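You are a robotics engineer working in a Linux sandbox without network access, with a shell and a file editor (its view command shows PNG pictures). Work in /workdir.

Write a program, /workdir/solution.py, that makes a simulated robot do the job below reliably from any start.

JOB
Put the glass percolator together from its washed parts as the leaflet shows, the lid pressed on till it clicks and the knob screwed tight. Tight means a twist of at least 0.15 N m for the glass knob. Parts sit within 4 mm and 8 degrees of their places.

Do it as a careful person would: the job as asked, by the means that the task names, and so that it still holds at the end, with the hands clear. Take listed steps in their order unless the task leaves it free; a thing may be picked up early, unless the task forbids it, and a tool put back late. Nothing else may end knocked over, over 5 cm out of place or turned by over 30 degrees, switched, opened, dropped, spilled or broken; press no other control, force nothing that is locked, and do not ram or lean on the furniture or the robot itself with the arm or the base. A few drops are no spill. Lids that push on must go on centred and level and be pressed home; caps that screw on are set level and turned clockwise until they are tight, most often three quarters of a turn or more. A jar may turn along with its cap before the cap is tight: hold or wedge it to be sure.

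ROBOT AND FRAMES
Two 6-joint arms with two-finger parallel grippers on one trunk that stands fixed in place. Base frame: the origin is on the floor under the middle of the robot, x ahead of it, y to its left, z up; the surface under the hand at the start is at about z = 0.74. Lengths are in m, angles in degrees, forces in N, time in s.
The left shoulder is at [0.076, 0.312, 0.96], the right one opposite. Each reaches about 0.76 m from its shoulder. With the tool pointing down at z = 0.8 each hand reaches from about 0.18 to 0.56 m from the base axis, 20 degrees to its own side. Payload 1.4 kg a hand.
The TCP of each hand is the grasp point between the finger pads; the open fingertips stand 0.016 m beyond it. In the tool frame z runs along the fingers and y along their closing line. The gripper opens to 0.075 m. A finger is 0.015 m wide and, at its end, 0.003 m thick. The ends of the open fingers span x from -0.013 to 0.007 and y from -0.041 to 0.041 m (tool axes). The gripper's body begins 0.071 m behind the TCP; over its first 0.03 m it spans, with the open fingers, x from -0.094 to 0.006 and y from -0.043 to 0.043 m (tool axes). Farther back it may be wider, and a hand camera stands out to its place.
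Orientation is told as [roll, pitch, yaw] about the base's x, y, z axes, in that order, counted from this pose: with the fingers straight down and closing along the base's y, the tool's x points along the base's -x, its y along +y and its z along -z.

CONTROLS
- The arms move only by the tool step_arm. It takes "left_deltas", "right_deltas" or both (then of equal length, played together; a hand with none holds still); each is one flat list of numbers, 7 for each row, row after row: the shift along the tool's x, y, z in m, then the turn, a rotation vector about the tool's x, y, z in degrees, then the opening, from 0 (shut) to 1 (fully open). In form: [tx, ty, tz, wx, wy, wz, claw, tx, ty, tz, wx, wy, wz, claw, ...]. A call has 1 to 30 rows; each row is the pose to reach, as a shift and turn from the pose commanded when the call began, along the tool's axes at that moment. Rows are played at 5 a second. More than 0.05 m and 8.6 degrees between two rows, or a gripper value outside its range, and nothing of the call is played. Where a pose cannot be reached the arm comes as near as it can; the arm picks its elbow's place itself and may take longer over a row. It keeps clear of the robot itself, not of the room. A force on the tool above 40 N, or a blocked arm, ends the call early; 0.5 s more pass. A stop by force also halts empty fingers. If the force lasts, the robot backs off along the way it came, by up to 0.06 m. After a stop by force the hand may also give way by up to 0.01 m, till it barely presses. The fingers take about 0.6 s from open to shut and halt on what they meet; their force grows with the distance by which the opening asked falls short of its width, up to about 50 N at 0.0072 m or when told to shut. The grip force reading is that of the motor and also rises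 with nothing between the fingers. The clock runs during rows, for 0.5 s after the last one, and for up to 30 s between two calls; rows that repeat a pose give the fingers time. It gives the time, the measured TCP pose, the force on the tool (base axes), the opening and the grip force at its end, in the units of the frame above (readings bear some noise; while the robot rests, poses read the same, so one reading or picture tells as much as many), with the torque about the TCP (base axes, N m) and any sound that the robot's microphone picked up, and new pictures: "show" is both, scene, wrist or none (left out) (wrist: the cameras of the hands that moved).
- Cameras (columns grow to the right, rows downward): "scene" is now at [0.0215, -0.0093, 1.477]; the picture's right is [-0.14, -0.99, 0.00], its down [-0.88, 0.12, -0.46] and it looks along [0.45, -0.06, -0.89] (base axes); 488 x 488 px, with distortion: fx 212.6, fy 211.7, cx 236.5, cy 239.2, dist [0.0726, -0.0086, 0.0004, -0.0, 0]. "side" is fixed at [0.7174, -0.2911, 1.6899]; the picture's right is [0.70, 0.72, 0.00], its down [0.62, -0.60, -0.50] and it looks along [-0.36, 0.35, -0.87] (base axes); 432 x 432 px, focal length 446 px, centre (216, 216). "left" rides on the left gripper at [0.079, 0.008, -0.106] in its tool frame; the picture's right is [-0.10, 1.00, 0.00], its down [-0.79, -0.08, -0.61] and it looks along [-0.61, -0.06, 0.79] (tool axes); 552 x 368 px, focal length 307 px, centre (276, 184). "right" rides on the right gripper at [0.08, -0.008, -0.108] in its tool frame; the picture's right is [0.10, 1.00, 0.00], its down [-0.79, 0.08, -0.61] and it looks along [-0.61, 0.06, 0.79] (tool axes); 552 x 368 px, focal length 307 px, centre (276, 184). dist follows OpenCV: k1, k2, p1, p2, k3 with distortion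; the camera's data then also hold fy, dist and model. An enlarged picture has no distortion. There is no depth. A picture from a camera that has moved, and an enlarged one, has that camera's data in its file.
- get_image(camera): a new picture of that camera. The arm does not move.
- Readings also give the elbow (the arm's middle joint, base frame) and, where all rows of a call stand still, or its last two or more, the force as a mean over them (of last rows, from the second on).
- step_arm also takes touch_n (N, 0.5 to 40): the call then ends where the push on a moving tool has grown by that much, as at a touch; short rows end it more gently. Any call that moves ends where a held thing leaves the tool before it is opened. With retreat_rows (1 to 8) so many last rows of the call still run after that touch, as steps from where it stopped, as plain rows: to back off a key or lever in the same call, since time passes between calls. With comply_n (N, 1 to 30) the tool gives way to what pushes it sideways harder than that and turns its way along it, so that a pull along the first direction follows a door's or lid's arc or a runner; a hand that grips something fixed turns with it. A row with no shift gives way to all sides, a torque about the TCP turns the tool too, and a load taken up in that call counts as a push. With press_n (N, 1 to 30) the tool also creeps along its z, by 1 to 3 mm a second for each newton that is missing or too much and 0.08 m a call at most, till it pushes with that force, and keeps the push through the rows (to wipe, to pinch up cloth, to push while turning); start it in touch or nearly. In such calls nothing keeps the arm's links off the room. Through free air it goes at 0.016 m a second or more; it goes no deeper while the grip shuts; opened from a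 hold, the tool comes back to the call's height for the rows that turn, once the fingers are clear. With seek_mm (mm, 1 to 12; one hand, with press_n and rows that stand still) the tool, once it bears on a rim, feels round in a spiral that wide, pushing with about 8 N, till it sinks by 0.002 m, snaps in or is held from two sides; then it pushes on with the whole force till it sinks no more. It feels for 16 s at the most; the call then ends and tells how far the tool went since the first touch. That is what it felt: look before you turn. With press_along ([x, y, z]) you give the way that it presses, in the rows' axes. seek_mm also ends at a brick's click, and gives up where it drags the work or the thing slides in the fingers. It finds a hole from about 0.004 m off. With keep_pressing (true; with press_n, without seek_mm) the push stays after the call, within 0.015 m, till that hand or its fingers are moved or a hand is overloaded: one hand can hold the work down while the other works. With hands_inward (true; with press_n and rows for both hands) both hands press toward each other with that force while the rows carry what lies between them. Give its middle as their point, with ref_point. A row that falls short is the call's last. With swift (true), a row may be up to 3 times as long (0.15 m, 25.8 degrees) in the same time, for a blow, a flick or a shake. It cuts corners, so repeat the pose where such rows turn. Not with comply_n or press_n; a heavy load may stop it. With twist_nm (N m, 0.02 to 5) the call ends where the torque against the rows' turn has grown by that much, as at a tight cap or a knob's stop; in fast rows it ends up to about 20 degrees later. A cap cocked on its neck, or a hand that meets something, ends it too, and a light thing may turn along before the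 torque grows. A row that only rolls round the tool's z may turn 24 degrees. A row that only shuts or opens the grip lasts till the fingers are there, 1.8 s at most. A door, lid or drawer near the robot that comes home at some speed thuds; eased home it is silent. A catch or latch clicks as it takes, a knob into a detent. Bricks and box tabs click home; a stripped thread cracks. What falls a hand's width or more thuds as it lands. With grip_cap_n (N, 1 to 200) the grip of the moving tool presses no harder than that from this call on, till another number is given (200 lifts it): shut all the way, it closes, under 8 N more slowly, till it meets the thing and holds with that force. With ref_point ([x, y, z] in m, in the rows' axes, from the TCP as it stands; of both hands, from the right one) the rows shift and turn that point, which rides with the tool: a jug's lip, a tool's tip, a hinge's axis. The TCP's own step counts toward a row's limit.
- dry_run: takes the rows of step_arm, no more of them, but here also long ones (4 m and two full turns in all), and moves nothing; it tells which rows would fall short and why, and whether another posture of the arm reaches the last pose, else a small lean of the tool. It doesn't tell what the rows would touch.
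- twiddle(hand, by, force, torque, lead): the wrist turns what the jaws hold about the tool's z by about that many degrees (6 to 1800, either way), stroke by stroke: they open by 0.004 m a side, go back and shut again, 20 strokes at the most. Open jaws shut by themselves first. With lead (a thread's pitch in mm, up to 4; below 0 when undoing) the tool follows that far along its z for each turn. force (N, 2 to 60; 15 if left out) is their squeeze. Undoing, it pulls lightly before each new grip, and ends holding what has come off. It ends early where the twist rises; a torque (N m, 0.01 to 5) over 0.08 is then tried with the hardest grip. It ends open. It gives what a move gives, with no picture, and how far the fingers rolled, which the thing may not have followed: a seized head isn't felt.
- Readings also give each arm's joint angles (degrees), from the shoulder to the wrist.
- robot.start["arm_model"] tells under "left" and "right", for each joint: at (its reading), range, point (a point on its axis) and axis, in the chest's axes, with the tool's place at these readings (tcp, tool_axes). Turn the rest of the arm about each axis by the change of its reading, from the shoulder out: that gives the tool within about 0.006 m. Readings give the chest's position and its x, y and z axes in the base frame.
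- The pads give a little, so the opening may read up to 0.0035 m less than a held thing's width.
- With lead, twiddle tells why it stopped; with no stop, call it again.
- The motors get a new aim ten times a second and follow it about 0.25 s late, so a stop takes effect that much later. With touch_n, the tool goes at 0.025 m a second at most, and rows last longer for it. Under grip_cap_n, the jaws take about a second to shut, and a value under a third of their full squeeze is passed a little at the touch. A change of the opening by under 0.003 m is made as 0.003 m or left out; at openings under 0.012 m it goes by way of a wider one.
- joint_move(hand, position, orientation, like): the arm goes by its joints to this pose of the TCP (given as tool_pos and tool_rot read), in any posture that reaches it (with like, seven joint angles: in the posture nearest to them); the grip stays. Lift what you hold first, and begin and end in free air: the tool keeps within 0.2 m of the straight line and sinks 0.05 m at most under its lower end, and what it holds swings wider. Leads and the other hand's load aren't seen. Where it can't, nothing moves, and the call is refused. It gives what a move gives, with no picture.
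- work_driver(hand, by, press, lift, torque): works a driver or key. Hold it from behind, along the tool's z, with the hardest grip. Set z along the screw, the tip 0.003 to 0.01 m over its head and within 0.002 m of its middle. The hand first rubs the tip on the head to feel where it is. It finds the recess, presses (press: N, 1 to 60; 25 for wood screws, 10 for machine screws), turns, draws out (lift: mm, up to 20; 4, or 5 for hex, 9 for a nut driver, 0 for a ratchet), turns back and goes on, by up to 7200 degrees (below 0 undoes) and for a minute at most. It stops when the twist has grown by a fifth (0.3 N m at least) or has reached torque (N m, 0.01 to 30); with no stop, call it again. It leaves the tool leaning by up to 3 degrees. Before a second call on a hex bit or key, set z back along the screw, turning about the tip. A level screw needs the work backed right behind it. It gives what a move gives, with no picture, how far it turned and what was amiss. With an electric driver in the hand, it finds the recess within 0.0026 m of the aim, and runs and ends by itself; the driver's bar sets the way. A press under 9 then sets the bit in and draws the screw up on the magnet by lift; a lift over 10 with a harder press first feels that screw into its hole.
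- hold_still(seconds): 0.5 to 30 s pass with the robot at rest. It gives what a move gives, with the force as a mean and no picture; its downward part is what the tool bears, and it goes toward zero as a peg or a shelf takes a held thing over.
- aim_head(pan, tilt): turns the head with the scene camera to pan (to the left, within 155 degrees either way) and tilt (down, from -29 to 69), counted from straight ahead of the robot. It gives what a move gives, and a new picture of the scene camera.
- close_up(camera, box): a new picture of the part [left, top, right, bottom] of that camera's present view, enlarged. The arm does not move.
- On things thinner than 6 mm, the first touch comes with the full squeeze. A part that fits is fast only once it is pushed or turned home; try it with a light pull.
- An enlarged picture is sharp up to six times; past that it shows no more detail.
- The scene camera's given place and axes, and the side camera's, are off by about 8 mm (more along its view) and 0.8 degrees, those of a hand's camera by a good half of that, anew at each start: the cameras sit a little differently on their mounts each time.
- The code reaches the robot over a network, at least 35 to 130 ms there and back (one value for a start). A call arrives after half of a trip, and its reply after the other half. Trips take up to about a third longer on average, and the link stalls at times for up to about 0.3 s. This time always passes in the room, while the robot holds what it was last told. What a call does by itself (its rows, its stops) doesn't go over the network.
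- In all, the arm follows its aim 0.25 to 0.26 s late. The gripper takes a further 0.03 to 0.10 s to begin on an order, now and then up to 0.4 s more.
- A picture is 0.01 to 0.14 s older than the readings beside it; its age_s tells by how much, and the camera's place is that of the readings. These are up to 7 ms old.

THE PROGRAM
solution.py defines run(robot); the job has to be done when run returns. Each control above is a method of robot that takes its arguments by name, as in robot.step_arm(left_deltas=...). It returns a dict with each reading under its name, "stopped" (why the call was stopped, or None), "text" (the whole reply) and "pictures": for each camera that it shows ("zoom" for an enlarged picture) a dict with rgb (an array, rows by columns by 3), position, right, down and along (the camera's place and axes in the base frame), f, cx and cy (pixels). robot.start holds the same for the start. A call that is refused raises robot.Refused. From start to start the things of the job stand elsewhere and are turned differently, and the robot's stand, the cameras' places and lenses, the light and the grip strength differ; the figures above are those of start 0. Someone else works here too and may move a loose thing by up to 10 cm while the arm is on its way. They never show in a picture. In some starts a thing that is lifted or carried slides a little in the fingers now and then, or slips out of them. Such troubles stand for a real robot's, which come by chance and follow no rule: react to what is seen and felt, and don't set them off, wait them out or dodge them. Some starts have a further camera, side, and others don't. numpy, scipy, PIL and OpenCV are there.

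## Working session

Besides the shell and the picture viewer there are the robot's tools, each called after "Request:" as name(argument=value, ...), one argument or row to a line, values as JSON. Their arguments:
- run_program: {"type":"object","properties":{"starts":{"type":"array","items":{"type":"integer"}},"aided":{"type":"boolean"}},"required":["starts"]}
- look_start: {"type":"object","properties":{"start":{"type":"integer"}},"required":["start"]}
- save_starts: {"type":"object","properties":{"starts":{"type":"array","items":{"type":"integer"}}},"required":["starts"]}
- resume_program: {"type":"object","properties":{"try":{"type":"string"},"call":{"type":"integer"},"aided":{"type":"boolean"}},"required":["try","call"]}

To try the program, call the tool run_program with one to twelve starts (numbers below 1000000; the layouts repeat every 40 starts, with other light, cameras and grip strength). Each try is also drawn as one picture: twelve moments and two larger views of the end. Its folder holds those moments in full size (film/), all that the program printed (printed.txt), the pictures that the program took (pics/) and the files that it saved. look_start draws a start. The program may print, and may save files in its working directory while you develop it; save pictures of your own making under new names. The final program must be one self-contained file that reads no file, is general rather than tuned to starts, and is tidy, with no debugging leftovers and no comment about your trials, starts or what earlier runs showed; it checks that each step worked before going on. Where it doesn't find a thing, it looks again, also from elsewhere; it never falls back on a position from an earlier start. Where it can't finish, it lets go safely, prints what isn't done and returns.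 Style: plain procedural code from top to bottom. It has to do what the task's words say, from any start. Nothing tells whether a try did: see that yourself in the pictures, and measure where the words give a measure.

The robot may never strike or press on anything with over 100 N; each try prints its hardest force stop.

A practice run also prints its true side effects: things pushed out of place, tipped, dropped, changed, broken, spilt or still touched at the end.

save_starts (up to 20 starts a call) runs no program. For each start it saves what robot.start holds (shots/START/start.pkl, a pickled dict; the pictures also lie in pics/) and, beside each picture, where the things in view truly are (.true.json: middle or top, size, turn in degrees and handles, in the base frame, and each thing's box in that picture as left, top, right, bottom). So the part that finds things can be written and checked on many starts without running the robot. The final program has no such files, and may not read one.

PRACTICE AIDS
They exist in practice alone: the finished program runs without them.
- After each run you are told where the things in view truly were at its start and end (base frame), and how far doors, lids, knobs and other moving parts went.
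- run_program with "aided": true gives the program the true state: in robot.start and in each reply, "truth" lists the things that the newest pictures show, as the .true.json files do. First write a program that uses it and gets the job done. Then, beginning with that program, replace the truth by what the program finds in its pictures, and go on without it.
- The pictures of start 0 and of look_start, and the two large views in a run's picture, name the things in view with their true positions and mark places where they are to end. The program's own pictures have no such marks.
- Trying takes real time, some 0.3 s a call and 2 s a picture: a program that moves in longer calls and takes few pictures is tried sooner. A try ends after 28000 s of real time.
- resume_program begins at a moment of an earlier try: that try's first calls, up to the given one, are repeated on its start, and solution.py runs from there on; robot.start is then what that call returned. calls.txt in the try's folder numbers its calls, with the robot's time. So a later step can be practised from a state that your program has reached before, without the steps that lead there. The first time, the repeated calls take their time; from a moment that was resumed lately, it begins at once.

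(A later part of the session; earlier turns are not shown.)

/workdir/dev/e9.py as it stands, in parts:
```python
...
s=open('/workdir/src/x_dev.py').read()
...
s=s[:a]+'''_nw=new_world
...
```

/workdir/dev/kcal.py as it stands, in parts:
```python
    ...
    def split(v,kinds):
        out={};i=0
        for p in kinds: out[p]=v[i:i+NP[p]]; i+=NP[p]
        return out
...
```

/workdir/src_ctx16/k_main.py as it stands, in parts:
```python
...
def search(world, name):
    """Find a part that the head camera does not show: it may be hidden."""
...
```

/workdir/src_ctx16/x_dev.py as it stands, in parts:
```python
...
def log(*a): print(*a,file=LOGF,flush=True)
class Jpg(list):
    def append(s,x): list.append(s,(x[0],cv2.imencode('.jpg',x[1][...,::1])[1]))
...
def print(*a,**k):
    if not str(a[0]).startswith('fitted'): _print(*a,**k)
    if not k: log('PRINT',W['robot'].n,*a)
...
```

```bash
cd /workdir; cat src/b_arm.py
```

```text
# ---------------------------------------------------------------- the arms

JOINTS = [0, 1, 3, 4, 5, 6]
FRICTION = np.array([0.52, 1.6, 1.0, 1.3, 1.15, 0.92])
STIFFNESS = np.radians([80.0, 80, 80, 10, 10, 10])
# The elbow's range. Nearer to the straight arm than this, the hand does not go where it is sent.
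ELBOW = 34.0, 150.0
# A shoulder that trails its aim by much more than this counts as blocked, and the move is stopped.
MOST_LAG = 10.0
# A resting hand that reads more upward force than this (N) bears on something.
BEARING = 4.5
# Balls (x, y, z, radius in mm, tool frame) that fill one finger, y counted from its pad, and the hand.
FINGER_BALLS = np.array([[-10, 2, 12, 4], [-3, 2, 12, 4], [3, 2, 12, 4], [0, 4, 0, 7], [-10, 4, 0, 7], [-19, 4, 0, 7],
                         [-3, 7, -18, 10], [-18, 7, -18, 10], [-33, 7, -18, 10], [-8, 11, -42, 14], [-32, 11, -42, 14],
                         [-56, 11, -42, 14], [-82, 12, -55, 13]]) / 1000
HAND_BALLS = np.array([[x, y, -82, 25] for x in (-73, -44, -15) for y in (-25, 25)]
                      + [[-44, 0, -120, 35], [-44, 0, -160, 35]]
                      + [[10, 0, -110, 12], [45, 0, -110, 12], [83, 0, -116, 22]]) / 1000
PLATFORM = np.array([[-0.2, -0.43, 0.798], [0.155, 0.43, 0.848]])


def new_arm(robot, hand):
    """The state of one arm. q is what its motors read; error is how far its joints (degrees) and its base
    (degrees about x and y, mm) truly lie from what they read, and doubt is the covariance of that."""
    start = robot.start
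    given = {key: np.array(value, float) for key, value in start["arm_model"][hand].items()}
    arm = {"robot": robot, "hand": hand, "at": given["at"][JOINTS], "limits": given["range"][JOINTS].T,
           "axis": unit(given["axis"][JOINTS]), "point": given["point"][JOINTS],
           "tool": frame(Rotation.from_matrix(given["tool_axes"].T).as_matrix(), given["tcp"]),
           "chest": upright(start["chest position"]), "drift": np.eye(4), "error": np.zeros(11),
           "sag": np.zeros(6), "friction": FRICTION.copy(), "kick": np.array([FRICTION, FRICTION]),
           "gap": FULL_GAP, "held": None, "slipped": False, "heard": "", "adrift": False, "idle": [], "stiff": []}
    arm["base"] = carry(arm["chest"], arm["point"][0])
    note_reading(arm, start)
    arm["aim"] = arm["q"]
    return arm


def forward(arm, q):
    """For joint angles (any number of sets): the tool's pose, and each joint's axis and a point on it."""
    angles = np.radians(q - arm["at"])[..., None, None]
    pose = np.broadcast_to(arm["drift"] @ arm["chest"], np.shape(q)[:-1] + (4, 4))
    axes, points = [], []
    for j, (axis, point) in enumerate(zip(arm["axis"], arm["point"])):
        axes.append(pose[..., :3, :3] @ axis)
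        points.append(pose[..., :3, :3] @ point + pose[..., :3, 3])
        k = np.cross(np.eye(3), axis)
        rot = np.eye(3) + np.sin(angles[..., j, :, :]) * k + (1 - np.cos(angles[..., j, :, :])) * (k @ k)
        pose = pose @ frame(rot, point - rot @ point)
    return pose @ arm["tool"], np.stack(axes, -2), np.stack(points, -2)


def jacobian(axes, points, at):
    """Shift of the point (m) and turn (rad) for a degree of each joint."""
    return np.radians(np.swapaxes(np.concatenate([np.cross(axes, at[..., None, :] - points), axes], -1), -1, -2))


def inverse(arm, goal, seed=None, margin=3.0):
    """Joint angles for tool poses, and by how much (m) each is missed."""
    low, high = arm["limits"] + [[margin], [-margin]]
    low[2], high[2] = ELBOW
    if seed is None:
        seed = np.zeros(goal.shape[:-2] + (6,)) + [0, 45, 85, 30, 90, 0]
        seed[..., 0] = heading(goal[..., :3, 3] - arm["base"]) * arm["axis"][0, 2]
    q = np.clip(seed + np.zeros(goal.shape[:-2] + (6,)), low, high)
    weight = np.array([1, 1, 1, 0.3, 0.3, 0.3])
    for _ in range(30):
        pose, axes, points = forward(arm, q)
        spin = turn_of((goal[..., :3, :3] @ np.swapaxes(pose[..., :3, :3], -1, -2)).reshape(-1, 3, 3))
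        error = np.concatenate([goal[..., :3, 3] - pose[..., :3, 3], spin.reshape(q.shape[:-1] + (3,))], -1) * weight
        if np.abs(error).max() < 1e-5:
            break
        jac = jacobian(axes, points, pose[..., :3, 3]) * weight[:, None]
        for _ in range(2):
            back = np.swapaxes(jac, -1, -2)
            step = np.linalg.solve(back @ jac + 2e-8 * np.eye(6), back @ error[..., None])[..., 0]
            jac = jac * ~((q <= low) & (step < 0) | (q >= high) & (step > 0))[..., None, :]
        q = np.clip(q + step / np.maximum(1, np.abs(step).max(-1, keepdims=True) / 25), low, high)
    return q, np.linalg.norm(error, axis=-1)


def note_reading(arm, reply):
    hand = arm["hand"]
    q = np.array(reply[hand + "_joint angles"])[JOINTS]
    pose, axes, points = forward(arm, q)
    jac = jacobian(axes, points, pose[:3, 3])[:3]
    rounding = carry(arm["drift"], np.array(reply[hand + "_tool_pos"])) - pose[:3, 3]
    arm["q"] = q + jac.T @ np.linalg.solve(jac @ jac.T + 1e-6 * np.eye(3), rounding)
    arm["opening"], arm["force"] = reply[hand + "_finger_gap"], np.array(reply[hand + "_contact_force"])
    arm["reply"] = reply


def joints(arm):
    return arm["q"] + arm["error"][:6]


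def tool_pose(arm):
    return forward(arm, joints(arm))[0]


def body_balls(arm, q, gap, held=None):
    """Centres and radii of the balls that fill the hand, what it holds, and the arm from the elbow on."""
    pose, _, points = forward(arm, q)
    finger = FINGER_BALLS + [0, gap / 2, 0, 0]
    own = np.vstack([finger, finger * [1, -1, 1, 1], HAND_BALLS] + ([] if held is None else [held]))
    wrist, elbow, bend = carry(pose, np.array([[-0.044, 0, -0.165]]))[..., 0, :], points[..., 2, :], points[..., 3, :]
    links = [wrist + (points[..., 4, :] - wrist) * share for share in (0, 0.9, 1.8)]
    links += [bend + (elbow - bend) * share for share in (0, 0.25, 0.5, 0.75)]
    centres = np.concatenate([carry(pose, own[:, :3]), np.stack(links, -2)], -2)
    return centres, np.r_[own[:, 3], np.full(len(links), 0.04)]


def kept_off(arm, aims):
    """The robot cuts a move short that is aimed too near its platform, so such aims are shifted a little away."""
    centres, radii = body_balls(arm, aims, FULL_GAP)
    centres = carry(np.linalg.inv(arm["drift"]), centres)
    away = centres - np.clip(centres, *PLATFORM) + 1e-6 * UP
    lack = np.maximum(0.012 + radii - np.linalg.norm(away, axis=-1), 0)
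    near = lack.any(1)
    if near.any():
        by = (unit(away) * np.minimum(lack, 0.008)[..., None])[near, lack[near].argmax(1)]
        aims[near] = inverse(arm, shifted(forward(arm, aims[near])[0], by), aims[near], 0.3)[0]
    return aims


def send(arm, aims, gap=None, **options):
    """Play motor aims, one to a row."""
    arm["gap"] = arm["gap"] if gap is None else gap
    aims = np.clip(aims, arm["limits"][0] + 0.3, arm["limits"][1] - 0.3)
    aims[:, 2] = np.maximum(aims[:, 2], ELBOW[0] - 3)
    aims = kept_off(arm, aims)
    poses = [forward(arm, arm["aim"])[0]]
    for pose in forward(arm, aims)[0]:
        shift, spin = pose[:3, 3] - poses[-1][:3, 3], turn_of(pose[:3, :3] @ poses[-1][:3, :3].T)
        count = int(max(np.linalg.norm(shift) / 0.045, np.degrees(np.linalg.norm(spin)) / 8)) + 1
        poses += [frame(turn(-spin * k / count) @ pose[:3, :3], pose[:3, 3] - shift * k / count)
                  for k in reversed(range(count))]
    arm["aim"] = aims[-1]
    for first in range(0, len(poses) - 1, 30):
        steps = np.linalg.inv(poses[first]) @ np.array(poses[first + 1:first + 31])
        claw = np.full(len(steps), min(arm["gap"] / FULL_GAP, 1.0))
        rows = np.c_[steps[:, :3, 3], np.degrees(turn_of(steps[:, :3, :3])), claw]
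        try:
            reply = arm["robot"].step_arm(**{arm["hand"] + "_deltas": rows.ravel().tolist()}, **options)
        except arm["robot"].Refused as refusal:
            arm["aim"], arm["adrift"] = arm["q"], True
            raise Trouble("a move of the %s arm was refused: %s" % (arm["hand"], refusal)) from refusal
        arm["heard"] += " " + (reply.get("heard") or "")
        for each in (arm, arm["other"]):
            note_reading(each, reply)
        if reply["stopped"] or "out of reach" in reply["text"]:
            for each in (arm, arm["other"]) if reply["stopped"] else (arm,):
                each["aim"] = each["q"]
            arm["adrift"] |= not reply["stopped"]
            if "left the tool" in (reply["stopped"] or ""):
                arm["held"] = None
            raise Trouble("the %s arm stopped: %s" % (arm["hand"], reply["stopped"] or "out of reach"))


def take_up_aim(arm):
    """After a row that fell short, where the motors are aimed is not known. A move by the joints sets it afresh."""
    robot, hand, reply = arm["robot"], arm["hand"], arm["reply"]
    try:
        reply = robot.joint_move(hand=hand, position=reply[hand + "_tool_pos"], orientation=reply[hand + "_tool_rot"],
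                                 like=reply[hand + "_joint angles"])
    except robot.Refused:
        return
    arm["aim"], arm["adrift"] = arm["q"], False
    note_reading(arm, reply)


def glide(arm, path, gap=None, pace=1.0, free=True):
    """Go through these joint angles. Each motor is aimed ahead by as much as its friction holds it back,
    which is learnt from the moves that end in free air."""
    path = np.vstack([joints(arm), path]) - arm["error"][:6]
    fine = np.vstack([np.linspace(a, b, 12, endpoint=False) for a, b in zip(path, path[1:])] + [path[-1]])
    poses = forward(arm, fine)[0]
    spin = np.degrees(np.linalg.norm(turn_of(poses[1:, :3, :3] @ np.swapaxes(poses[:-1, :3, :3], 1, 2)), axis=1))
    shift = np.linalg.norm(np.diff(poses[:, :3, 3], axis=0), axis=1)
    swept = np.abs(np.diff(fine, axis=0)).max(1)
    length = np.r_[0, np.cumsum(np.max([shift / 0.022, spin / 4.0, swept / 5], 0) + 1e-9)]
    share = np.linspace(0, 1, int(length[-1] / pace) + 3)
    share -= 0.08 * np.sin(2 * np.pi * share) - 0.12 * share * (1 - share)
    rows = np.array([np.interp(share * length[-1], length, column) for column in fine.T]).T
    way, aims = np.zeros(6), []
    for before, row in zip(rows, rows[1:]):
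        way = np.clip(way + (row - before) / 0.25, -1, 1)
        aims.append(row + arm["sag"] + way * arm["friction"])
    send(arm, aims + [aims[-1]] * 2 + [rows[-1] + arm["sag"]], gap)
    moved = np.abs(rows[-1] - rows[max(0, len(rows) - 4)]) > 0.8
    short = np.clip(rows[-1] - arm["q"], -0.6, 0.6) * moved * free
    arm["sag"] += 0.2 * short
    arm["friction"] = np.clip(arm["friction"] + 0.2 * short * way, 0.5 * FRICTION, 2 * FRICTION)


def set_gap(arm, gap, **options):
    send(arm, [arm["q"] + arm["sag"]] * 3, gap, **options)


def way_to(arm, point, goal, used):
    """By how much these three joints have to turn to bring a point that rides with the tool to the goal."""
    step = np.zeros(6)
    for _ in range(2):
        pose, axes, points = forward(arm, joints(arm) + step)
        at = carry(pose, point)
        step[used] += np.linalg.solve(jacobian(axes, points, at)[:3, used], goal - at)
    return step


def creep(arm, step, tolerance):
    """Turn the joints by small angles, with short kicks against their friction, till each is within its tolerance."""
    goal = arm["q"] + step
    for _ in range(10):
        before, want = arm["q"], np.abs(goal - arm["q"])
        way = np.sign(goal - before) * (want > tolerance)
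        if not way.any():
            break
        side = (way > 0).astype(int), np.arange(6)
        rest = np.where(way == 0, goal, before) + arm["sag"]
        send(arm, [rest + way * (arm["kick"][side] + 1.2 * want)] * 2 + [rest + way * want])
        if arm["force"][2] > BEARING:
            break
        short = np.abs(way) * want - (arm["q"] - before) * way
        arm["kick"][side] += np.clip(0.5 * short + 0.06 * FRICTION * (short > 0.75 * want), -0.15, 0.25)
        arm["kick"] = np.clip(arm["kick"], 0.4 * FRICTION, 2.2 * FRICTION)


def strain(arm, q, point, force):
    """How far the motors have to be aimed beyond q for the tool to exert this force at a point of its own."""
    pose, axes, points = forward(arm, q)
    return force @ np.degrees(jacobian(axes, points, carry(pose, point))[:3]) / STIFFNESS


def shove(arm, poses, point, force):
    """Move through these poses, three at least, while pushing straight down with a point of the tool."""
    path = inverse(arm, poses, joints(arm), 1.0)[0]
    lead = arm["sag"] - arm["error"][:6] + np.clip((path[-1] - joints(arm)) / 0.25, -1, 1) * arm["friction"]
    force = min(force, (MOST_LAG - (path[2] + lead - arm["q"])[1]) / strain(arm, path[2], point, -UP)[1])
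    aims = [q + lead + strain(arm, q, point, -force * UP) for q in path]
    send(arm, aims + aims[-1:] * 2)


def press(arm, point, force):
    """Push straight down with a point of the tool."""
    aim = arm["q"] + arm["sag"] + strain(arm, joints(arm), point, -force * UP)
    send(arm, list(np.linspace(arm["aim"], aim, 4)[1:]) + [aim] * 2)
```

```bash
cd /workdir; for r in runs/0[5-8]*_start*; do grep -H "left the tool" $r/printed.txt 2>/dev/null | sed 's/runs\///; s/\/printed.txt//; s/: the .* arm stopped.*row/ row/; s/(.*//' ; done | awk -F: '{print $1": "$2}' | sed 's/ row.*//' | sort | uniq -c | awk '{printf "%s;", $0} END{print ""}' | tr -s ' '; ls -d runs/0[5-8]*_start* | wc -l; head -3 runs/086_start262/moves.txt; awk '$1>=316 && $1<=324 || $1>=452 && $1<=459 || $1>=499 && $1<=515' runs/086_start262/moves.txt | cut -c1-260
```

```text
 1 050_start25: coffee basket; 1 050_start42: pot lid; 2 050_start46: basket spring; 1 050_start60: coffee basket; 1 055_start41: pot lid; 1 055_start62: basket spring; 1 055_start65: brass collar; 1 055_start65: coffee basket; 1 058_start47: mesh filter; 1 059_start86: sealing ring; 1 061_start86: sealing ring; 1 063_start86: sealing ring; 1 064_start105: brass collar; 1 064_start105: coffee basket; 1 064_start88: pot lid; 1 064_start88: spreader plate; 1 067_start80: pot lid; 1 067_start84: coffee basket; 1 067_start89: coffee basket; 2 068_start92: coffee basket; 1 068_start99: pump stem; 1 072_start125: coffee basket; 1 072_start125: sealing ring; 1 072_start128: coffee basket; 1 073_start29: pot lid; 2 077_start35: spreader plate; 1 077_start37: coffee basket; 1 077_start38: spreader plate; 1 084_start208: coffee basket; 1 085_start262: spreader plate; 1 086_start202: pot lid; 3 086_start262: pot lid;
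150
1 l run>find_mount>find_mount>set_gap n3 aim [30.19 14.18 81.48 83.2  90.8  29.3 ] q [30.2  14.19 81.47 83.18 90.9  29.3 ] tcp [ 307.5  132.3 1005.7] F [-0. -0.  1.] sag [0. 0. 0. 0. 0. 0.]
3 l run>find_mount>find_mount>set_gap n3 aim [30.2  14.19 81.47 83.18 90.9  29.3 ] q [30.2  14.2  81.48 83.18 90.9  29.3 ] tcp [ 307.5  132.3 1005.6] F [1. 1. 0.] sag [0. 0. 0. 0. 0. 0.]
5 r run>find_mount>find_mount>set_gap n3 aim [40.74  9.84 87.13 82.69 91.18 40.01] q [40.74  9.84 87.13 82.69 91.18 40.01] tcp [ 255.6  -96.5 1003.5] F [-0. -0. -0.] sag [0. 0. 0. 0. 0. 0.]
316 r pick>pick>settle>creep n3 aim [-26.31  11.   143.97  27.12  88.94  20.39] q [-26.69  12.47 144.18  27.    88.88  20.4 ] tcp [ 225.2 -371.7  776.1] F [ 0. -0.  0.] sag [-0.   -0.32 -0.23  0.01  0.07 -0.01]
317 r pick>pick>settle>creep n3 aim [-27.62  14.38 143.97  27.12  88.94  20.39] q [-26.85  13.26 144.23  27.07  88.94  20.38] tcp [ 222.1 -370.9  773.7] F [ 0. -1. -1.] sag [-0.   -0.32 -0.23  0.01  0.07 -0.01]
318 r pick>pick>settle>creep n3 aim [-26.28  12.63 144.    27.08  89.02  20.37] q [-26.75  13.26 144.19  27.12  88.95  20.39] tcp [ 222.3 -370.7  773.8] F [-0.  0. -1.] sag [-0.   -0.32 -0.23  0.01  0.07 -0.01]
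320 r pick>pick>grip>set_gap n3 aim [-26.75  12.94 143.96  27.13  89.02  20.37] q [-26.84  13.24 144.2   27.06  88.93  20.39] tcp [ 222.4 -371.   773.8] F [-0. -1. -1.] sag [-0.   -0.32 -0.23  0.01  0.07 -0.01]
321 r advance>pick>pick>grip n3 aim [-26.75  12.94 143.96  27.13  89.02  20.37] q [-26.86  13.24 144.2   27.06  88.95  20.38] tcp [ 222.4 -371.1  773.8] F [ 0. -0. -0.] sag [-0.   -0.32 -0.23  0.01  0.07 -0.01]
322 r pick>rise>reach>glide n6 aim [-26.78   8.21 141.78  32.68  89.02  20.48] q [-26.77   9.79 142.82  31.23  88.87  20.4 ] tcp [ 225.7 -372.4  789.9] F [-0.  0. -0.] sag [-0.   -0.32 -0.23  0.01  0.07 -0.01]
323 r pick>pick>reach>glide n7 aim [-22.63  11.82 131.34  42.43  88.65  24.75] q [-22.88  11.03 132.33  41.5   88.78  24.3 ] tcp [ 259.6 -369.3  819.2] F [-2.  1.  0.] sag [-0.   -0.29 -0.16  0.04  0.07 -0.01]
453 r pick>pick>reach>glide n6 aim [ -0.87  15.5  143.23   4.5   89.79   0.27] q [ -1.5   14.68 142.64   5.34  88.2   -0.5 ] tcp [ 332.8 -302.   774.4] F [ 0.  1. -1.] sag [ 0.01 -0.2  -0.5  -0.01  0.11  0.01]
455 r pick>pick>grip>set_gap n3 aim [ -1.49  14.48 142.14   5.33  88.31  -0.49] q [ -1.48  14.67 142.59   5.4   88.19  -0.5 ] tcp [ 333.  -301.9  774.6] F [-0. -0.  0.] sag [ 0.01 -0.2  -0.5  -0.01  0.11  0.01]
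456 r advance>pick>pick>grip n3 aim [ -1.49  14.48 142.14   5.33  88.31  -0.49] q [ -1.48  14.67 142.59   5.4   88.19  -0.5 ] tcp [ 333.  -301.9  774.6] F [-0.  0.  1.] sag [ 0.01 -0.2  -0.5  -0.01  0.11  0.01]
457 r pick>rise>reach>glide n6 aim [ -1.48  10.03 139.74  10.83  88.29  -0.49] q [ -1.44  11.64 141.07   9.56  88.22  -0.41] tcp [ 336.4 -301.8  790.7] F [ 0.  1. -1.] sag [ 0.01 -0.2  -0.5  -0.01  0.11  0.01]
458 r pick>pick>reach>glide n6 aim [ -1.63   4.32 136.97  19.42  89.21  -0.68] q [ -1.5    5.77 137.92  18.23  88.4   -0.4 ] tcp [ 338.3 -302.6  823.4] F [ 0.  1. -2.] sag [ 0.01 -0.23 -0.4   0.01  0.11  0.01]
501 r recover>back_off>back_off>glide n10 aim [35.68 43.85 47.29 73.   87.69 -0.3 ] q [35.81 42.1  49.45 71.84 87.8  -0.2 ] tcp [437.5 -15.6 966.6] F [-2. -2. -3.] sag [-0.03 -0.35 -0.24 -0.17 -0.    0.03]
503 r park>travel>travel>glide n44 aim [-73.4   -7.18 107.72  82.11  91.36   3.35] q [-73.18  -6.2  107.18  80.78  90.18   3.2 ] tcp [ 110.6 -491.1  990.5] F [-1.  3. -1.] sag [-0.03 -0.23 -0.35 -0.19 -0.    0.03]
514 r put_down>travel>travel>glide n25 aim [  0.2    7.52 140.89  13.17  88.03  -0.23] q [-56.96  -3.37 114.59  66.17  90.07   2.01] tcp [ 178.1 -492.4  944.9] F [-0.  1.  1.] sag [ 0.01 -0.23 -0.35 -0.17 -0.    0.03]
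```

```bash
cd /workdir; cat src/c_plan.py; cat src/x_dev.py
```

```text
# ---------------------------------------------------------------- keeping clear

BOARD = np.array([[-0.085, -0.032, 0], [0.085, 0.032, 0.014]])
BLOCKS = 0.05


def part_balls(name, pose):
    """Balls that fill a part at this pose."""
    radius, height = SIZE[name]
    size = min(height / 2, radius, 0.008)
    rim = [[*(level(a)[:2] * (radius - size)), size, size] for a in range(0, 360, 30)]
    balls = np.array(rim + [[0, 0, z, size] for z in np.arange(size, height, 0.015)])
    return np.c_[carry(pose, balls[:, :3]), balls[:, 3]]


def pot_axis(world, height=0.0):
    """The point on the pot's axis at that height above its foot."""
    return world["parts"][POT][:3, 3] + UP * height


def posts(world, skip=()):
    """What stands on the table, as upright cylinders: x, y, radius and the height of the top."""
    out = [[0.0, 0.0, 0.0, 0.0]]
    for name, pose in world["parts"].items():
        radius, height = SIZE[name]
        if name in skip:
            continue
        if name == POT:
            top = 0.181 if KNOB in world["stack"] else 0.158 if LID in world["stack"] else 0.147
            out += [[*pose[:2, 3], radius, pose[2, 3] + 0.142], [*pose[:2, 3], 0.02, pose[2, 3] + top]]
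        elif name == STEM and pose[2, 2] > 0.9:
            out += [[*pose[:2, 3], 0.008, pose[2, 3] + height], [*pose[:2, 3], radius, pose[2, 3] + 0.015]]
        else:
            ends = carry(pose, np.outer(np.linspace(0, height, 5), UP))[0 if pose[2, 2] < 0.9 else 4:]
            out += [[x, y, radius, z + radius * np.hypot(*pose[:2, 2])] for x, y, z in ends]
    if POT in world["parts"]:
        pot = world["parts"][POT]
        for x, radius, top in ((0.06, 0.012, 0.122), (0.082, 0.014, 0.122), (-0.06, 0.014, 0.135)):
            out.append([*carry(pot, np.array([x, 0, 0]))[:2], radius, TABLE + top])
    return np.array(out)


def box_corners(box):
    return box[np.indices((2, 2, 2)).reshape(3, -1).T, np.arange(3)]


def box_distance(points, low, high):
    beyond = np.maximum(low - points, points - high)
    return np.linalg.norm(np.maximum(beyond, 0), axis=-1) + np.minimum(beyond.max(-1), 0)


def post_distance(points, stand):
    aside = np.linalg.norm(points[..., None, :2] - stand[:, :2], axis=-1) - stand[:, 2]
    above = points[..., None, 2] - stand[:, 3]
    return (np.hypot(np.maximum(aside, 0), np.maximum(above, 0)) + np.minimum(np.maximum(aside, above), 0)).min(-1)


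def clearance(world, arm, q, gap, held=None, skip=(), mind_other=False):
    """For each set of joint angles the least distance to the things on the table and to the robot itself."""
    centres, radii = body_balls(arm, q, gap, held)
    # The robot keeps itself clear by what its motors read, and as if the fingers were always wide open.
    other, own = arm["other"], carry(np.linalg.inv(arm["drift"]), body_balls(arm, q, FULL_GAP, held)[0])
    trunk = np.array([[0, 0, 0.05, 1.6], [*arm["base"][:2], 0.047, 1.01], [*other["base"][:2], 0.05, 1.25]])
    room = np.minimum(post_distance(own, trunk), box_distance(own, *PLATFORM)) - world["margin"]
    room = np.minimum(room, post_distance(centres, posts(world, skip)))
    for pose, low, high in world["boxes"]:
        room = np.minimum(room, box_distance(carry(np.linalg.inv(pose), centres), low, high))
    # The table is no hindrance to the fingers and what they hold.
    counts = 2 * len(FINGER_BALLS), len(HAND_BALLS), 0 if held is None else len(held), 7
    excused = np.repeat([0.04, 0, 0.04, 0], counts)
    room = np.minimum(room, centres[..., 2] - TABLE + excused)
    if world["board"] is not None:
        on_board = any(world["parts"][name][2, 3] > TABLE + 0.01 for name in skip if name in world["parts"])
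        above = box_distance(carry(np.linalg.inv(world["board"]), centres), *BOARD)
        room = np.minimum(room, above + excused * on_board)
    if mind_other:
        far, far_radii = (x[2 * len(FINGER_BALLS) - 1:] for x in body_balls(other, joints(other), other["gap"]))
        room = np.minimum(room, (np.linalg.norm(centres[..., None, :] - far, axis=-1) - far_radii - 0.02).min(-1))
    return (room - radii).min(-1)


def crowding(room):
    """The cost of having only so much room."""
    return np.where(room > -0.004, (np.maximum(0.02 - room, 0) / 0.008) ** 2, np.inf)


def load(arm):
    return None if arm["held"] is None else part_balls(arm["held"], arm["grasp"])


def raised(arm, q, heights, reaches):
    """Postures above this one: at each height, and drawn in to each reach."""
    pose = forward(arm, q)[0]
    out = pose[:2, 3] - arm["base"][:2]
    goals = [frame(pose[:3, :3], np.r_[arm["base"][:2] + out * min(1, limit / np.hypot(*out)), max(z, pose[2, 3])])
             for z in heights for limit in reaches]
    return inverse(arm, np.array(goals), q)[0]


def travel(world, arm, goal, gap=None, skip=()):
    """Move to these joint angles by the shortest of some ways that keeps clear of everything."""
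    gap = arm["gap"] if gap is None else gap
    width = arm["opening"] if arm["held"] else max(gap, arm["opening"])
    start = joints(arm)
    heights, reaches = (0.82, 0.87, 0.92, 0.97, 1.02, 1.06), (0.8, 0.42, 0.3)
    ups, downs = raised(arm, start, heights, reaches), raised(arm, goal, heights, reaches)
    ways = [[start, start, goal, goal]] + [[start, a, b, goal] for a, b in zip(ups, downs)]
    ways += [[start, a, goal, goal] for a in ups] + [[start, start, b, goal] for b in downs]
    ways = np.array(ways)
    samples = np.concatenate([np.linspace(ways[:, k], ways[:, k + 1], n) for k, n in enumerate((8, 24, 8))])
    tips = forward(arm, samples)[0][..., :3, 3]
    length = np.linalg.norm(np.diff(tips, axis=0), axis=-1).sum(0)
    best, best_cost = None, np.inf
    for k in np.argsort(length):
        if length[k] > best_cost:
            break
        room = clearance(world, arm, samples[:, k], width, load(arm), skip, True)
        ends = [room[i] + 0.25 * np.linalg.norm(tips[:, k] - tips[i, k], axis=1) for i in (0, -1)]
        lack = np.maximum(np.minimum(np.minimum(*ends), 0.035) - room, 0).max()
        if length[k] + 40 * lack < best_cost:
            best, best_cost, best_lack = ways[k], length[k] + 40 * lack, lack
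    if best_lack > 0.025:
        raise Trouble("there is no clear way for the %s arm" % arm["hand"])
    glide(arm, best[1:], gap)


def park(world, arm):
    """Fold the arm away to its own side, out of the head camera's view."""
    side = 1 if arm["hand"] == "left" else -1
    goal = frame(attitude(75 * side, 0), np.r_[(arm["base"] + 0.2 * level(75 * side))[:2], 0.99])
    q = inverse(arm, goal)[0]
    if np.abs(q - joints(arm)).max() > 8:
        travel(world, arm, q)



import pickle, time
LOGF=open('log.txt','w')
def log(*a): print(*a,file=LOGF,flush=True)
class Jpg(list):
    def append(s,x): list.append(s,(x[0],cv2.imencode('.jpg',x[1][...,::1])[1]))
PICS=Jpg(); TR={}; T0=time.time(); W={}
np.set_printoptions(precision=2,suppress=True,linewidth=200)
def truth(cam='scene'):
    r=W['robot'].get_image(camera=cam)
    for t in r.get('truth',[]):
        o=TR.get(t['name'])
        if o and t['name']!=W.get('name') and t['name'] not in W['world']['stack'] and np.linalg.norm(np.subtract(o['centre'],t['centre']))>0.004: log('  MOVED',W['robot'].n,t['name'],o['centre'],t['centre'],o['yaw'],t['yaw'],t['tilt'])
        TR[t['name']]=t
    return r
def tpose(n):
    t=TR[n]; c=np.array(t['centre']); c[2]=t['foot_top_z'][0]
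    if n==POT: c-=0.0118*level(t['yaw'])
    return frame(turn(UP*np.radians(t['yaw'])),c)
def note(what,name,**kw):
    s=' '.join('%s=%s'%(k,np.round(1.0*v,2)) for k,v in kw.items())
    if what not in('line','route','stroke') and (what!='twist' or kw['extra']>0.06 or kw['by']<13):
        arm=W['arm']; r=truth(arm['hand']); PICS.append((what+' '+name,r['pictures'][arm['hand']]['rgb']))
        if name in TR:
            t=TR[name]; s+=' true-pot %s z %.0f tilt %s'%(1000*(tpose(name)-tpose(POT))[:2,3],1000*(t['foot_top_z'][0]-TABLE),t['tilt'])
        if arm['held']:
            h=tool_pose(arm)@arm['grasp']; s+=' | bel %s'%(1000*(h-W['world']['parts'][POT])[:3,3])
        s+=' F %s'%arm['force'].round(0)
        if name==KNOB and KNOB in TR: s+=' yaws %s'%[TR[n]['yaw'] for n in (KNOB,LID,POT)]
        if what=='twist': PICS.pop()
    elif what=='twist': return
    log(' ',W['robot'].n,what,name.split()[1],s)
def overlay(m,pose,pic):
    pts,uv,normal,seen=outline(m,pose,pic); seen&=in_view(pic,pts,uv); im=(255*(pic["rgb"]/255.)**0.8).astype(np.uint8)
    if seen.any():
        off,st=edge_offsets(pic,uv[seen],normal[seen],2)
        for (u,v),o,s in zip(uv[seen],off,st): cv2.circle(im,(int(u*16),int(v*16)),18,(0,255,0) if s>0.4 and abs(o)<1 else (255,0,255),-1,cv2.LINE_AA,4)
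    return im
_snap=snap
def snap(arm,*a):
    W['pic']=_snap(arm,*a); return W['pic']
_look=look
def look(arm,name,pose,aside,solids=()):
    r=_look(arm,name,pose,aside,solids); PICS.append(('%s %.2f'%(name,r[1]),overlay(MODELS[name],r[0],W['pic'])))
    if VERB: log('   look',name,'s%.2f'%r[1],'d',1000*carry(r[0]-pose,MODELS[name]['at'].mean(0)),'tilt',np.degrees(r[0][:2,2]))
    return r
_ss=see_stacked
def see_stacked(world,arm,name,*a):
    s=_ss(world,arm,name,*a); p=world['stack'][name]; PICS.append(('in %s %.2f'%(name,s),overlay(MODELS[name],world['parts'][POT]@p,W['pic'])))
    if VERB: log('   stacked',name,'s%.2f'%s,'top',1000*world['parts'][POT][:3,:3]@carry(p,UP*SIZE[name][1]),'z %.1f'%(p[2,3]*1000),'tilt',np.degrees(p[:2,2]))
    return s
_nw=new_world
def new_world(robot):
    if RESUME: return restore(robot)
    W['robot']=robot; world=_nw(robot); W['world']=world; W['arm']=world['arms']['left']
    for t in robot.start.get('truth',[]): TR[t['name']]=t
    return world
_fm=find_mount
def find_mount(arm):
    if not RESUME: log('mount',round(_fm(arm),2))
_tiles=head_tiles
def head_tiles(robot):
    t=_tiles(robot); truth(); W['ns']=W.get('ns',0)+1
    pickle.dump(([{k:p[k] for k in ('rgb','camera','f','centre','free')} for p in t],dict(TR)),open('tiles.pkl' if W['ns']==1 and not RESUME else 'again%d.pkl'%W['ns'],'wb')); return t
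_fa=from_above
def from_above(tiles,table=None):
    p=_fa(tiles,table)
    if table is not None:
        W['nh']=W.get('nh',0)+1; pickle.dump(([{k:p[k] for k in ('rgb','camera','f','centre','free')} for p in tiles],dict(TR),table),open('hand%d.pkl'%W['nh'],'wb')); log('  hand view',W['robot'].n,p['camera'][:3,3])
    return p
_lt=look_tipped
def look_tipped(arm,name,at,aside):
    r=_lt(arm,name,at,aside); PICS.append(('tipped %s %.2f'%(name,r[1]),overlay(MODELS[name],r[0],W['pic']))); log('  tipped',name,'s%.2f'%r[1],'at',r[0][:3,3]*1000,'axis',r[0][:3,2]); return r
_ls=look_swung
def look_swung(arm,name):
    r=_ls(arm,name); PICS.append(('swung %s %.2f'%(name,r[1]),overlay(MODELS[name],r[0],W['pic']))); log('  swung',name,'s%.2f'%r[1],'axis',r[0][:3,2]); return r
_survey=survey
def survey(world):
    _survey(world); log('survey',{n.split()[1]:(1000*(p-tpose(n))[:3,3]).round().tolist() for n,p in world['parts'].items() if n in TR})
_travel=travel
def travel(world,arm,*a):
    if 'park' not in [f.name for f in __import__('traceback').extract_stack()]: W['arm']=arm
    _travel(world,arm,*a)
_pick=pick
def pick(world,arm,name,*a):
    r=_pick(world,arm,name,*a)
    if r: note('picked',name,grasp=arm['grasp'][:3,3]*1000,open=arm['opening']*1000,pitch=held_pitch(arm),roll=np.degrees(arm['grasp'][1,2]))
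    return r
_back=back_off
def back_off(world):
    if world['parts'] and world['stale']: note('trouble',W['name'])
    _back(world)
class Count:
    def __init__(s,r): s.r=r; s.n=0; s.start=r.start; s.Refused=r.Refused
    def __getattr__(s,k):
        f=getattr(s.r,k)
        def g(**kw):
            s.n+=1; out=f(**kw)
            if k!='close_up' and k!='get_image' and (out.get('stopped') or re.search('click|thud|crack|sound|hear|reach',out['text'])): log('  !!',s.n,out.get('stopped'),re.findall('.*(?:click|thud|crack|sound|hear|reach).*',out['text']))
            return out
        return g
import re, traceback
MOVES=open('moves.txt','w')
_send=send
def send(arm,aims,gap=None,**o):
    try: _send(arm,aims,gap,**o)
    finally:
        a=np.array(aims); st=[f.name for f in traceback.extract_stack()][-5:-1]
        MOVES.write('%d %s %s n%d aim %s q %s tcp %s F %s sag %s\n'%(W['robot'].n,arm['hand'][0],'>'.join(st),len(a),a[max(0,len(a)-2)],arm['q'],(1000*tool_pose(arm)[:3,3]).round(1),arm['force'].round(0),arm['sag'])); MOVES.flush()
def save(tag):
    w=W['world']; w['robot']=None
    for a in w['arms'].values(): a['robot']=None; a['reply']={k:v for k,v in a['reply'].items() if k!='pictures'}
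    pickle.dump((w,TR,W.get('arm',{}).get('hand'),W.get('yaw')),open('state_%d.pkl'%W['robot'].n,'wb')); log('STATE',W['robot'].n,tag)
    for a in w['arms'].values(): a['robot']=W['robot']
    w['robot']=W['robot']
def restore(robot):
    import glob
    w,tr,hand,yaw=pickle.load(open(sorted(glob.glob('/workdir/runs/%s*/state_%d.pkl'%RESUME))[0],'rb')); TR.update(tr); robot.n=RESUME[1]
    w['robot']=robot; W.update(robot=robot,world=w,arm=w['arms'].get(hand,{}),yaw=yaw)
    w.setdefault('pot home',None); w['margin']=min(w['margin'],0.014); w.setdefault('failed',[]); w.setdefault('handled',None); w.setdefault('over pot',None); w.setdefault('stale',False)
    for a in w['arms'].values(): a['robot']=robot; a.setdefault('adrift',False); a.setdefault('slipped',False); a.setdefault('idle',[]); a.setdefault('stiff',[])
    for h,a in w['arms'].items():
        if 'at first' not in a:
            b=dict(a,error=np.zeros(11),drift=np.eye(4)); b['error'][7]=-1.0; b['doubt']=np.diag(np.square([0.7, 0.3, 0.3, 2.0, 1.3, 2.0, 0.25, 0.5, 25, 25, 15]))
            at = np.r_[b["base"][:2] * 0.7 + [0.36, 0], 0.8]; e = error_effect(b, inverse(b, frame(attitude(0, -20), at))[0], at)[:3]
            correct(b, e, [0, 0, -3.7] - e @ b["error"], np.diag(np.square([16, 16, 4]))); a['at first']=b['error'],b['doubt']
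    if FIX: FIX(w,robot)
    return w
_print=print
def print(*a,**k):
    if not str(a[0]).startswith('fitted'): _print(*a,**k)
    if not k: log('PRINT',W['robot'].n,*a)
_fs=finish_step
def finish_step(world,name):
    if name in world['stack'] and name!=KNOB: return
    if ORDER.index(name)>=UPTO: raise Trouble('upto')
    W['name']=name; save(name); _fs(world,name)
_run=run
def run(robot):
    try:
        _run(Count(robot)); truth(); print('END %.0fs'%(time.time()-T0),[(n.split()[1],round(1000*(TR[n]['foot_top_z'][0]-TABLE)),TR[n]['tilt']) for n in ORDER if n in TR])
    finally:
        for a in W['world']['arms'].values(): log(a['hand'],'err',a['error'],'kick',a['kick'].ravel())
        pickle.dump(list(PICS),open('pics.pkl','wb')); log('peak MB',__import__('resource').getrusage(0).ru_maxrss//1024)
UPTO=9; VERB=True; RESUME=None; FIX=None
```

```bash
cd /workdir; awk '/352 picked lid/,/PRINT 363/' runs/086_start262/log.txt | cut -c1-200; awk '/395 picked lid/,/PRINT 428/' runs/086_start262/log.txt | cut -c1-200; cat > dev/t25.py <<'E'
import glob,re,numpy as np
rows=[]
for f in sorted(glob.glob('/workdir/runs/0[5-8]*/log.txt')):
    L=open(f).read().split('\n'); on=False; sc=[]
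    for i,l in enumerate(L):
        if 'picked lid' in l: on=True; sc=[]
        if on and 'look percolator pot' in l: sc.append(float(re.search(r' s([\d.]+)',l).group(1)))
        if on and ('entered lid' in l or 'trouble lid' in l or 'down lid' in l):
            on=False
            if sc: rows.append((min(sc),f.split('/')[3],sc))
rows.sort()
for r in rows[:25]: print(r[1],r[2])
print(len(rows),np.percentile([r[0] for r in rows],[10,25,50,75]))
E
python3 dev/t25.py
```

```text
  352 picked lid grasp=[ 8.46  0.07 35.18] open=29.1 pitch=-22.25 roll=-0.24 true-pot [-181.8  -368.22] z 44 tilt 0 | bel [-183.51 -370.02   44.08] F [ 0.  2. -1.]
   look pot lid s0.64 d [-0.06 -0.02  0.07] tilt [0.28 0.28]
   look percolator pot s0.58 d [ 0.69 -1.25  1.78] tilt [ 0.13 -0.55]
   look pot lid s0.65 d [ 0.03  0.03 -0.07] tilt [0.24 0.02]
   look pot lid s0.60 d [-0.04 -0.06  0.09] tilt [0.03 0.02]
   look percolator pot s0.31 d [ 0.04  0.17 -0.27] tilt [0.67 0.32]
   look percolator pot s0.39 d [-1.37 -0.41 21.17] tilt [-0.87 -0.46]
PRINT 363 pot lid: the pot is not where it was
  395 picked lid grasp=[ 8.77 -0.08 35.05] open=28.8 pitch=-22.26 roll=0.11 true-pot [-101.8  -294.22] z 43 tilt 0 | bel [-104.17 -295.16   43.54] F [-1.  1. -1.]
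   look pot lid s0.59 d [-0.08 -0.05  0.13] tilt [7.74 5.71]
   look percolator pot s0.68 d [-1.7  -0.93  0.9 ] tilt [ 0.02 -0.12]
   look pot lid s0.60 d [ 0.01 -0.01 -0.03] tilt [1.12 0.85]
   look pot lid s0.64 d [ 0.    0.01 -0.05] tilt [0.77 0.6 ]
   look percolator pot s0.29 d [0.99 1.83 0.65] tilt [ 0.65 -0.41]
   look percolator pot s0.37 d [-0.98  1.82  9.8 ] tilt [-1.6  -5.52]
PRINT 404 pot lid: the pot is not where it was
  405 trouble lid  true-pot [ 0.2  -3.22] z 131 tilt 1 | bel [ -4.53  -7.11 129.6 ] F [ 2.  2. -0.]
survey {'pot': [8.0, -2.0, 0.0], 'knob': [7.0, -5.0, 0.0], 'ring': [6.0, -0.0, 0.0]}
   look pot lid s0.61 d [ 0.   -0.02 -0.02] tilt [0.75 0.25]
   look percolator pot s0.60 d [-5.46 -5.46 -1.08] tilt [0.8  0.72]
   look pot lid s0.63 d [ 0.01  0.04 -0.07] tilt [-0.42 -0.29]
   look pot lid s0.59 d [-0.03 -0.03  0.05] tilt [0.3  0.33]
   look percolator pot s0.37 d [-1.22  2.24 -0.67] tilt [ 0.53 -1.69]
   look percolator pot s0.34 d [-2.73 -0.29 14.56] tilt [ 0.56 -0.76]
PRINT 428 pot lid: the pot is not where it was
086_start262 [0.68, 0.29, 0.37]
086_start262 [0.58, 0.31, 0.39]
086_start262 [0.66, 0.33, 0.37]
055_start45 [0.67, 0.57, 0.53, 0.57, 0.47]
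058_start54 [0.62, 0.53, 0.49, 0.53, 0.49, 0.48]
055_start62 [0.51, 0.54, 0.51]
068_start94 [0.54, 0.51, 0.53]
070_start107 [0.57, 0.53, 0.57]
072_start127 [0.62, 0.54, 0.58]
072_start130 [0.54, 0.59, 0.6, 0.59, 0.61, 0.61, 0.59, 0.6]
050_start60 [0.62, 0.55, 0.56, 0.57]
055_start55 [0.55, 0.63, 0.62]
068_start95 [0.55, 0.55, 0.58, 0.56]
086_start202 [0.62, 0.56, 0.55, 0.55]
058_start49 [0.56, 0.61]
059_start61 [0.64, 0.58, 0.59, 0.56]
059_start67 [0.58, 0.56, 0.56, 0.58]
067_start85 [0.6, 0.58, 0.56, 0.57]
068_start97 [0.56, 0.68, 0.65]
070_start101 [0.6, 0.56, 0.57, 0.56, 0.59, 0.59, 0.57]
050_start42 [0.63, 0.57, 0.59, 0.59]
058_start47 [0.57, 0.6, 0.59, 0.58]
067_start89 [0.57, 0.59, 0.6]
070_start122 [0.61, 0.57, 0.57]
055_start41 [0.71, 0.6, 0.58]
73 [0.532 0.56  0.6   0.63 ]
```

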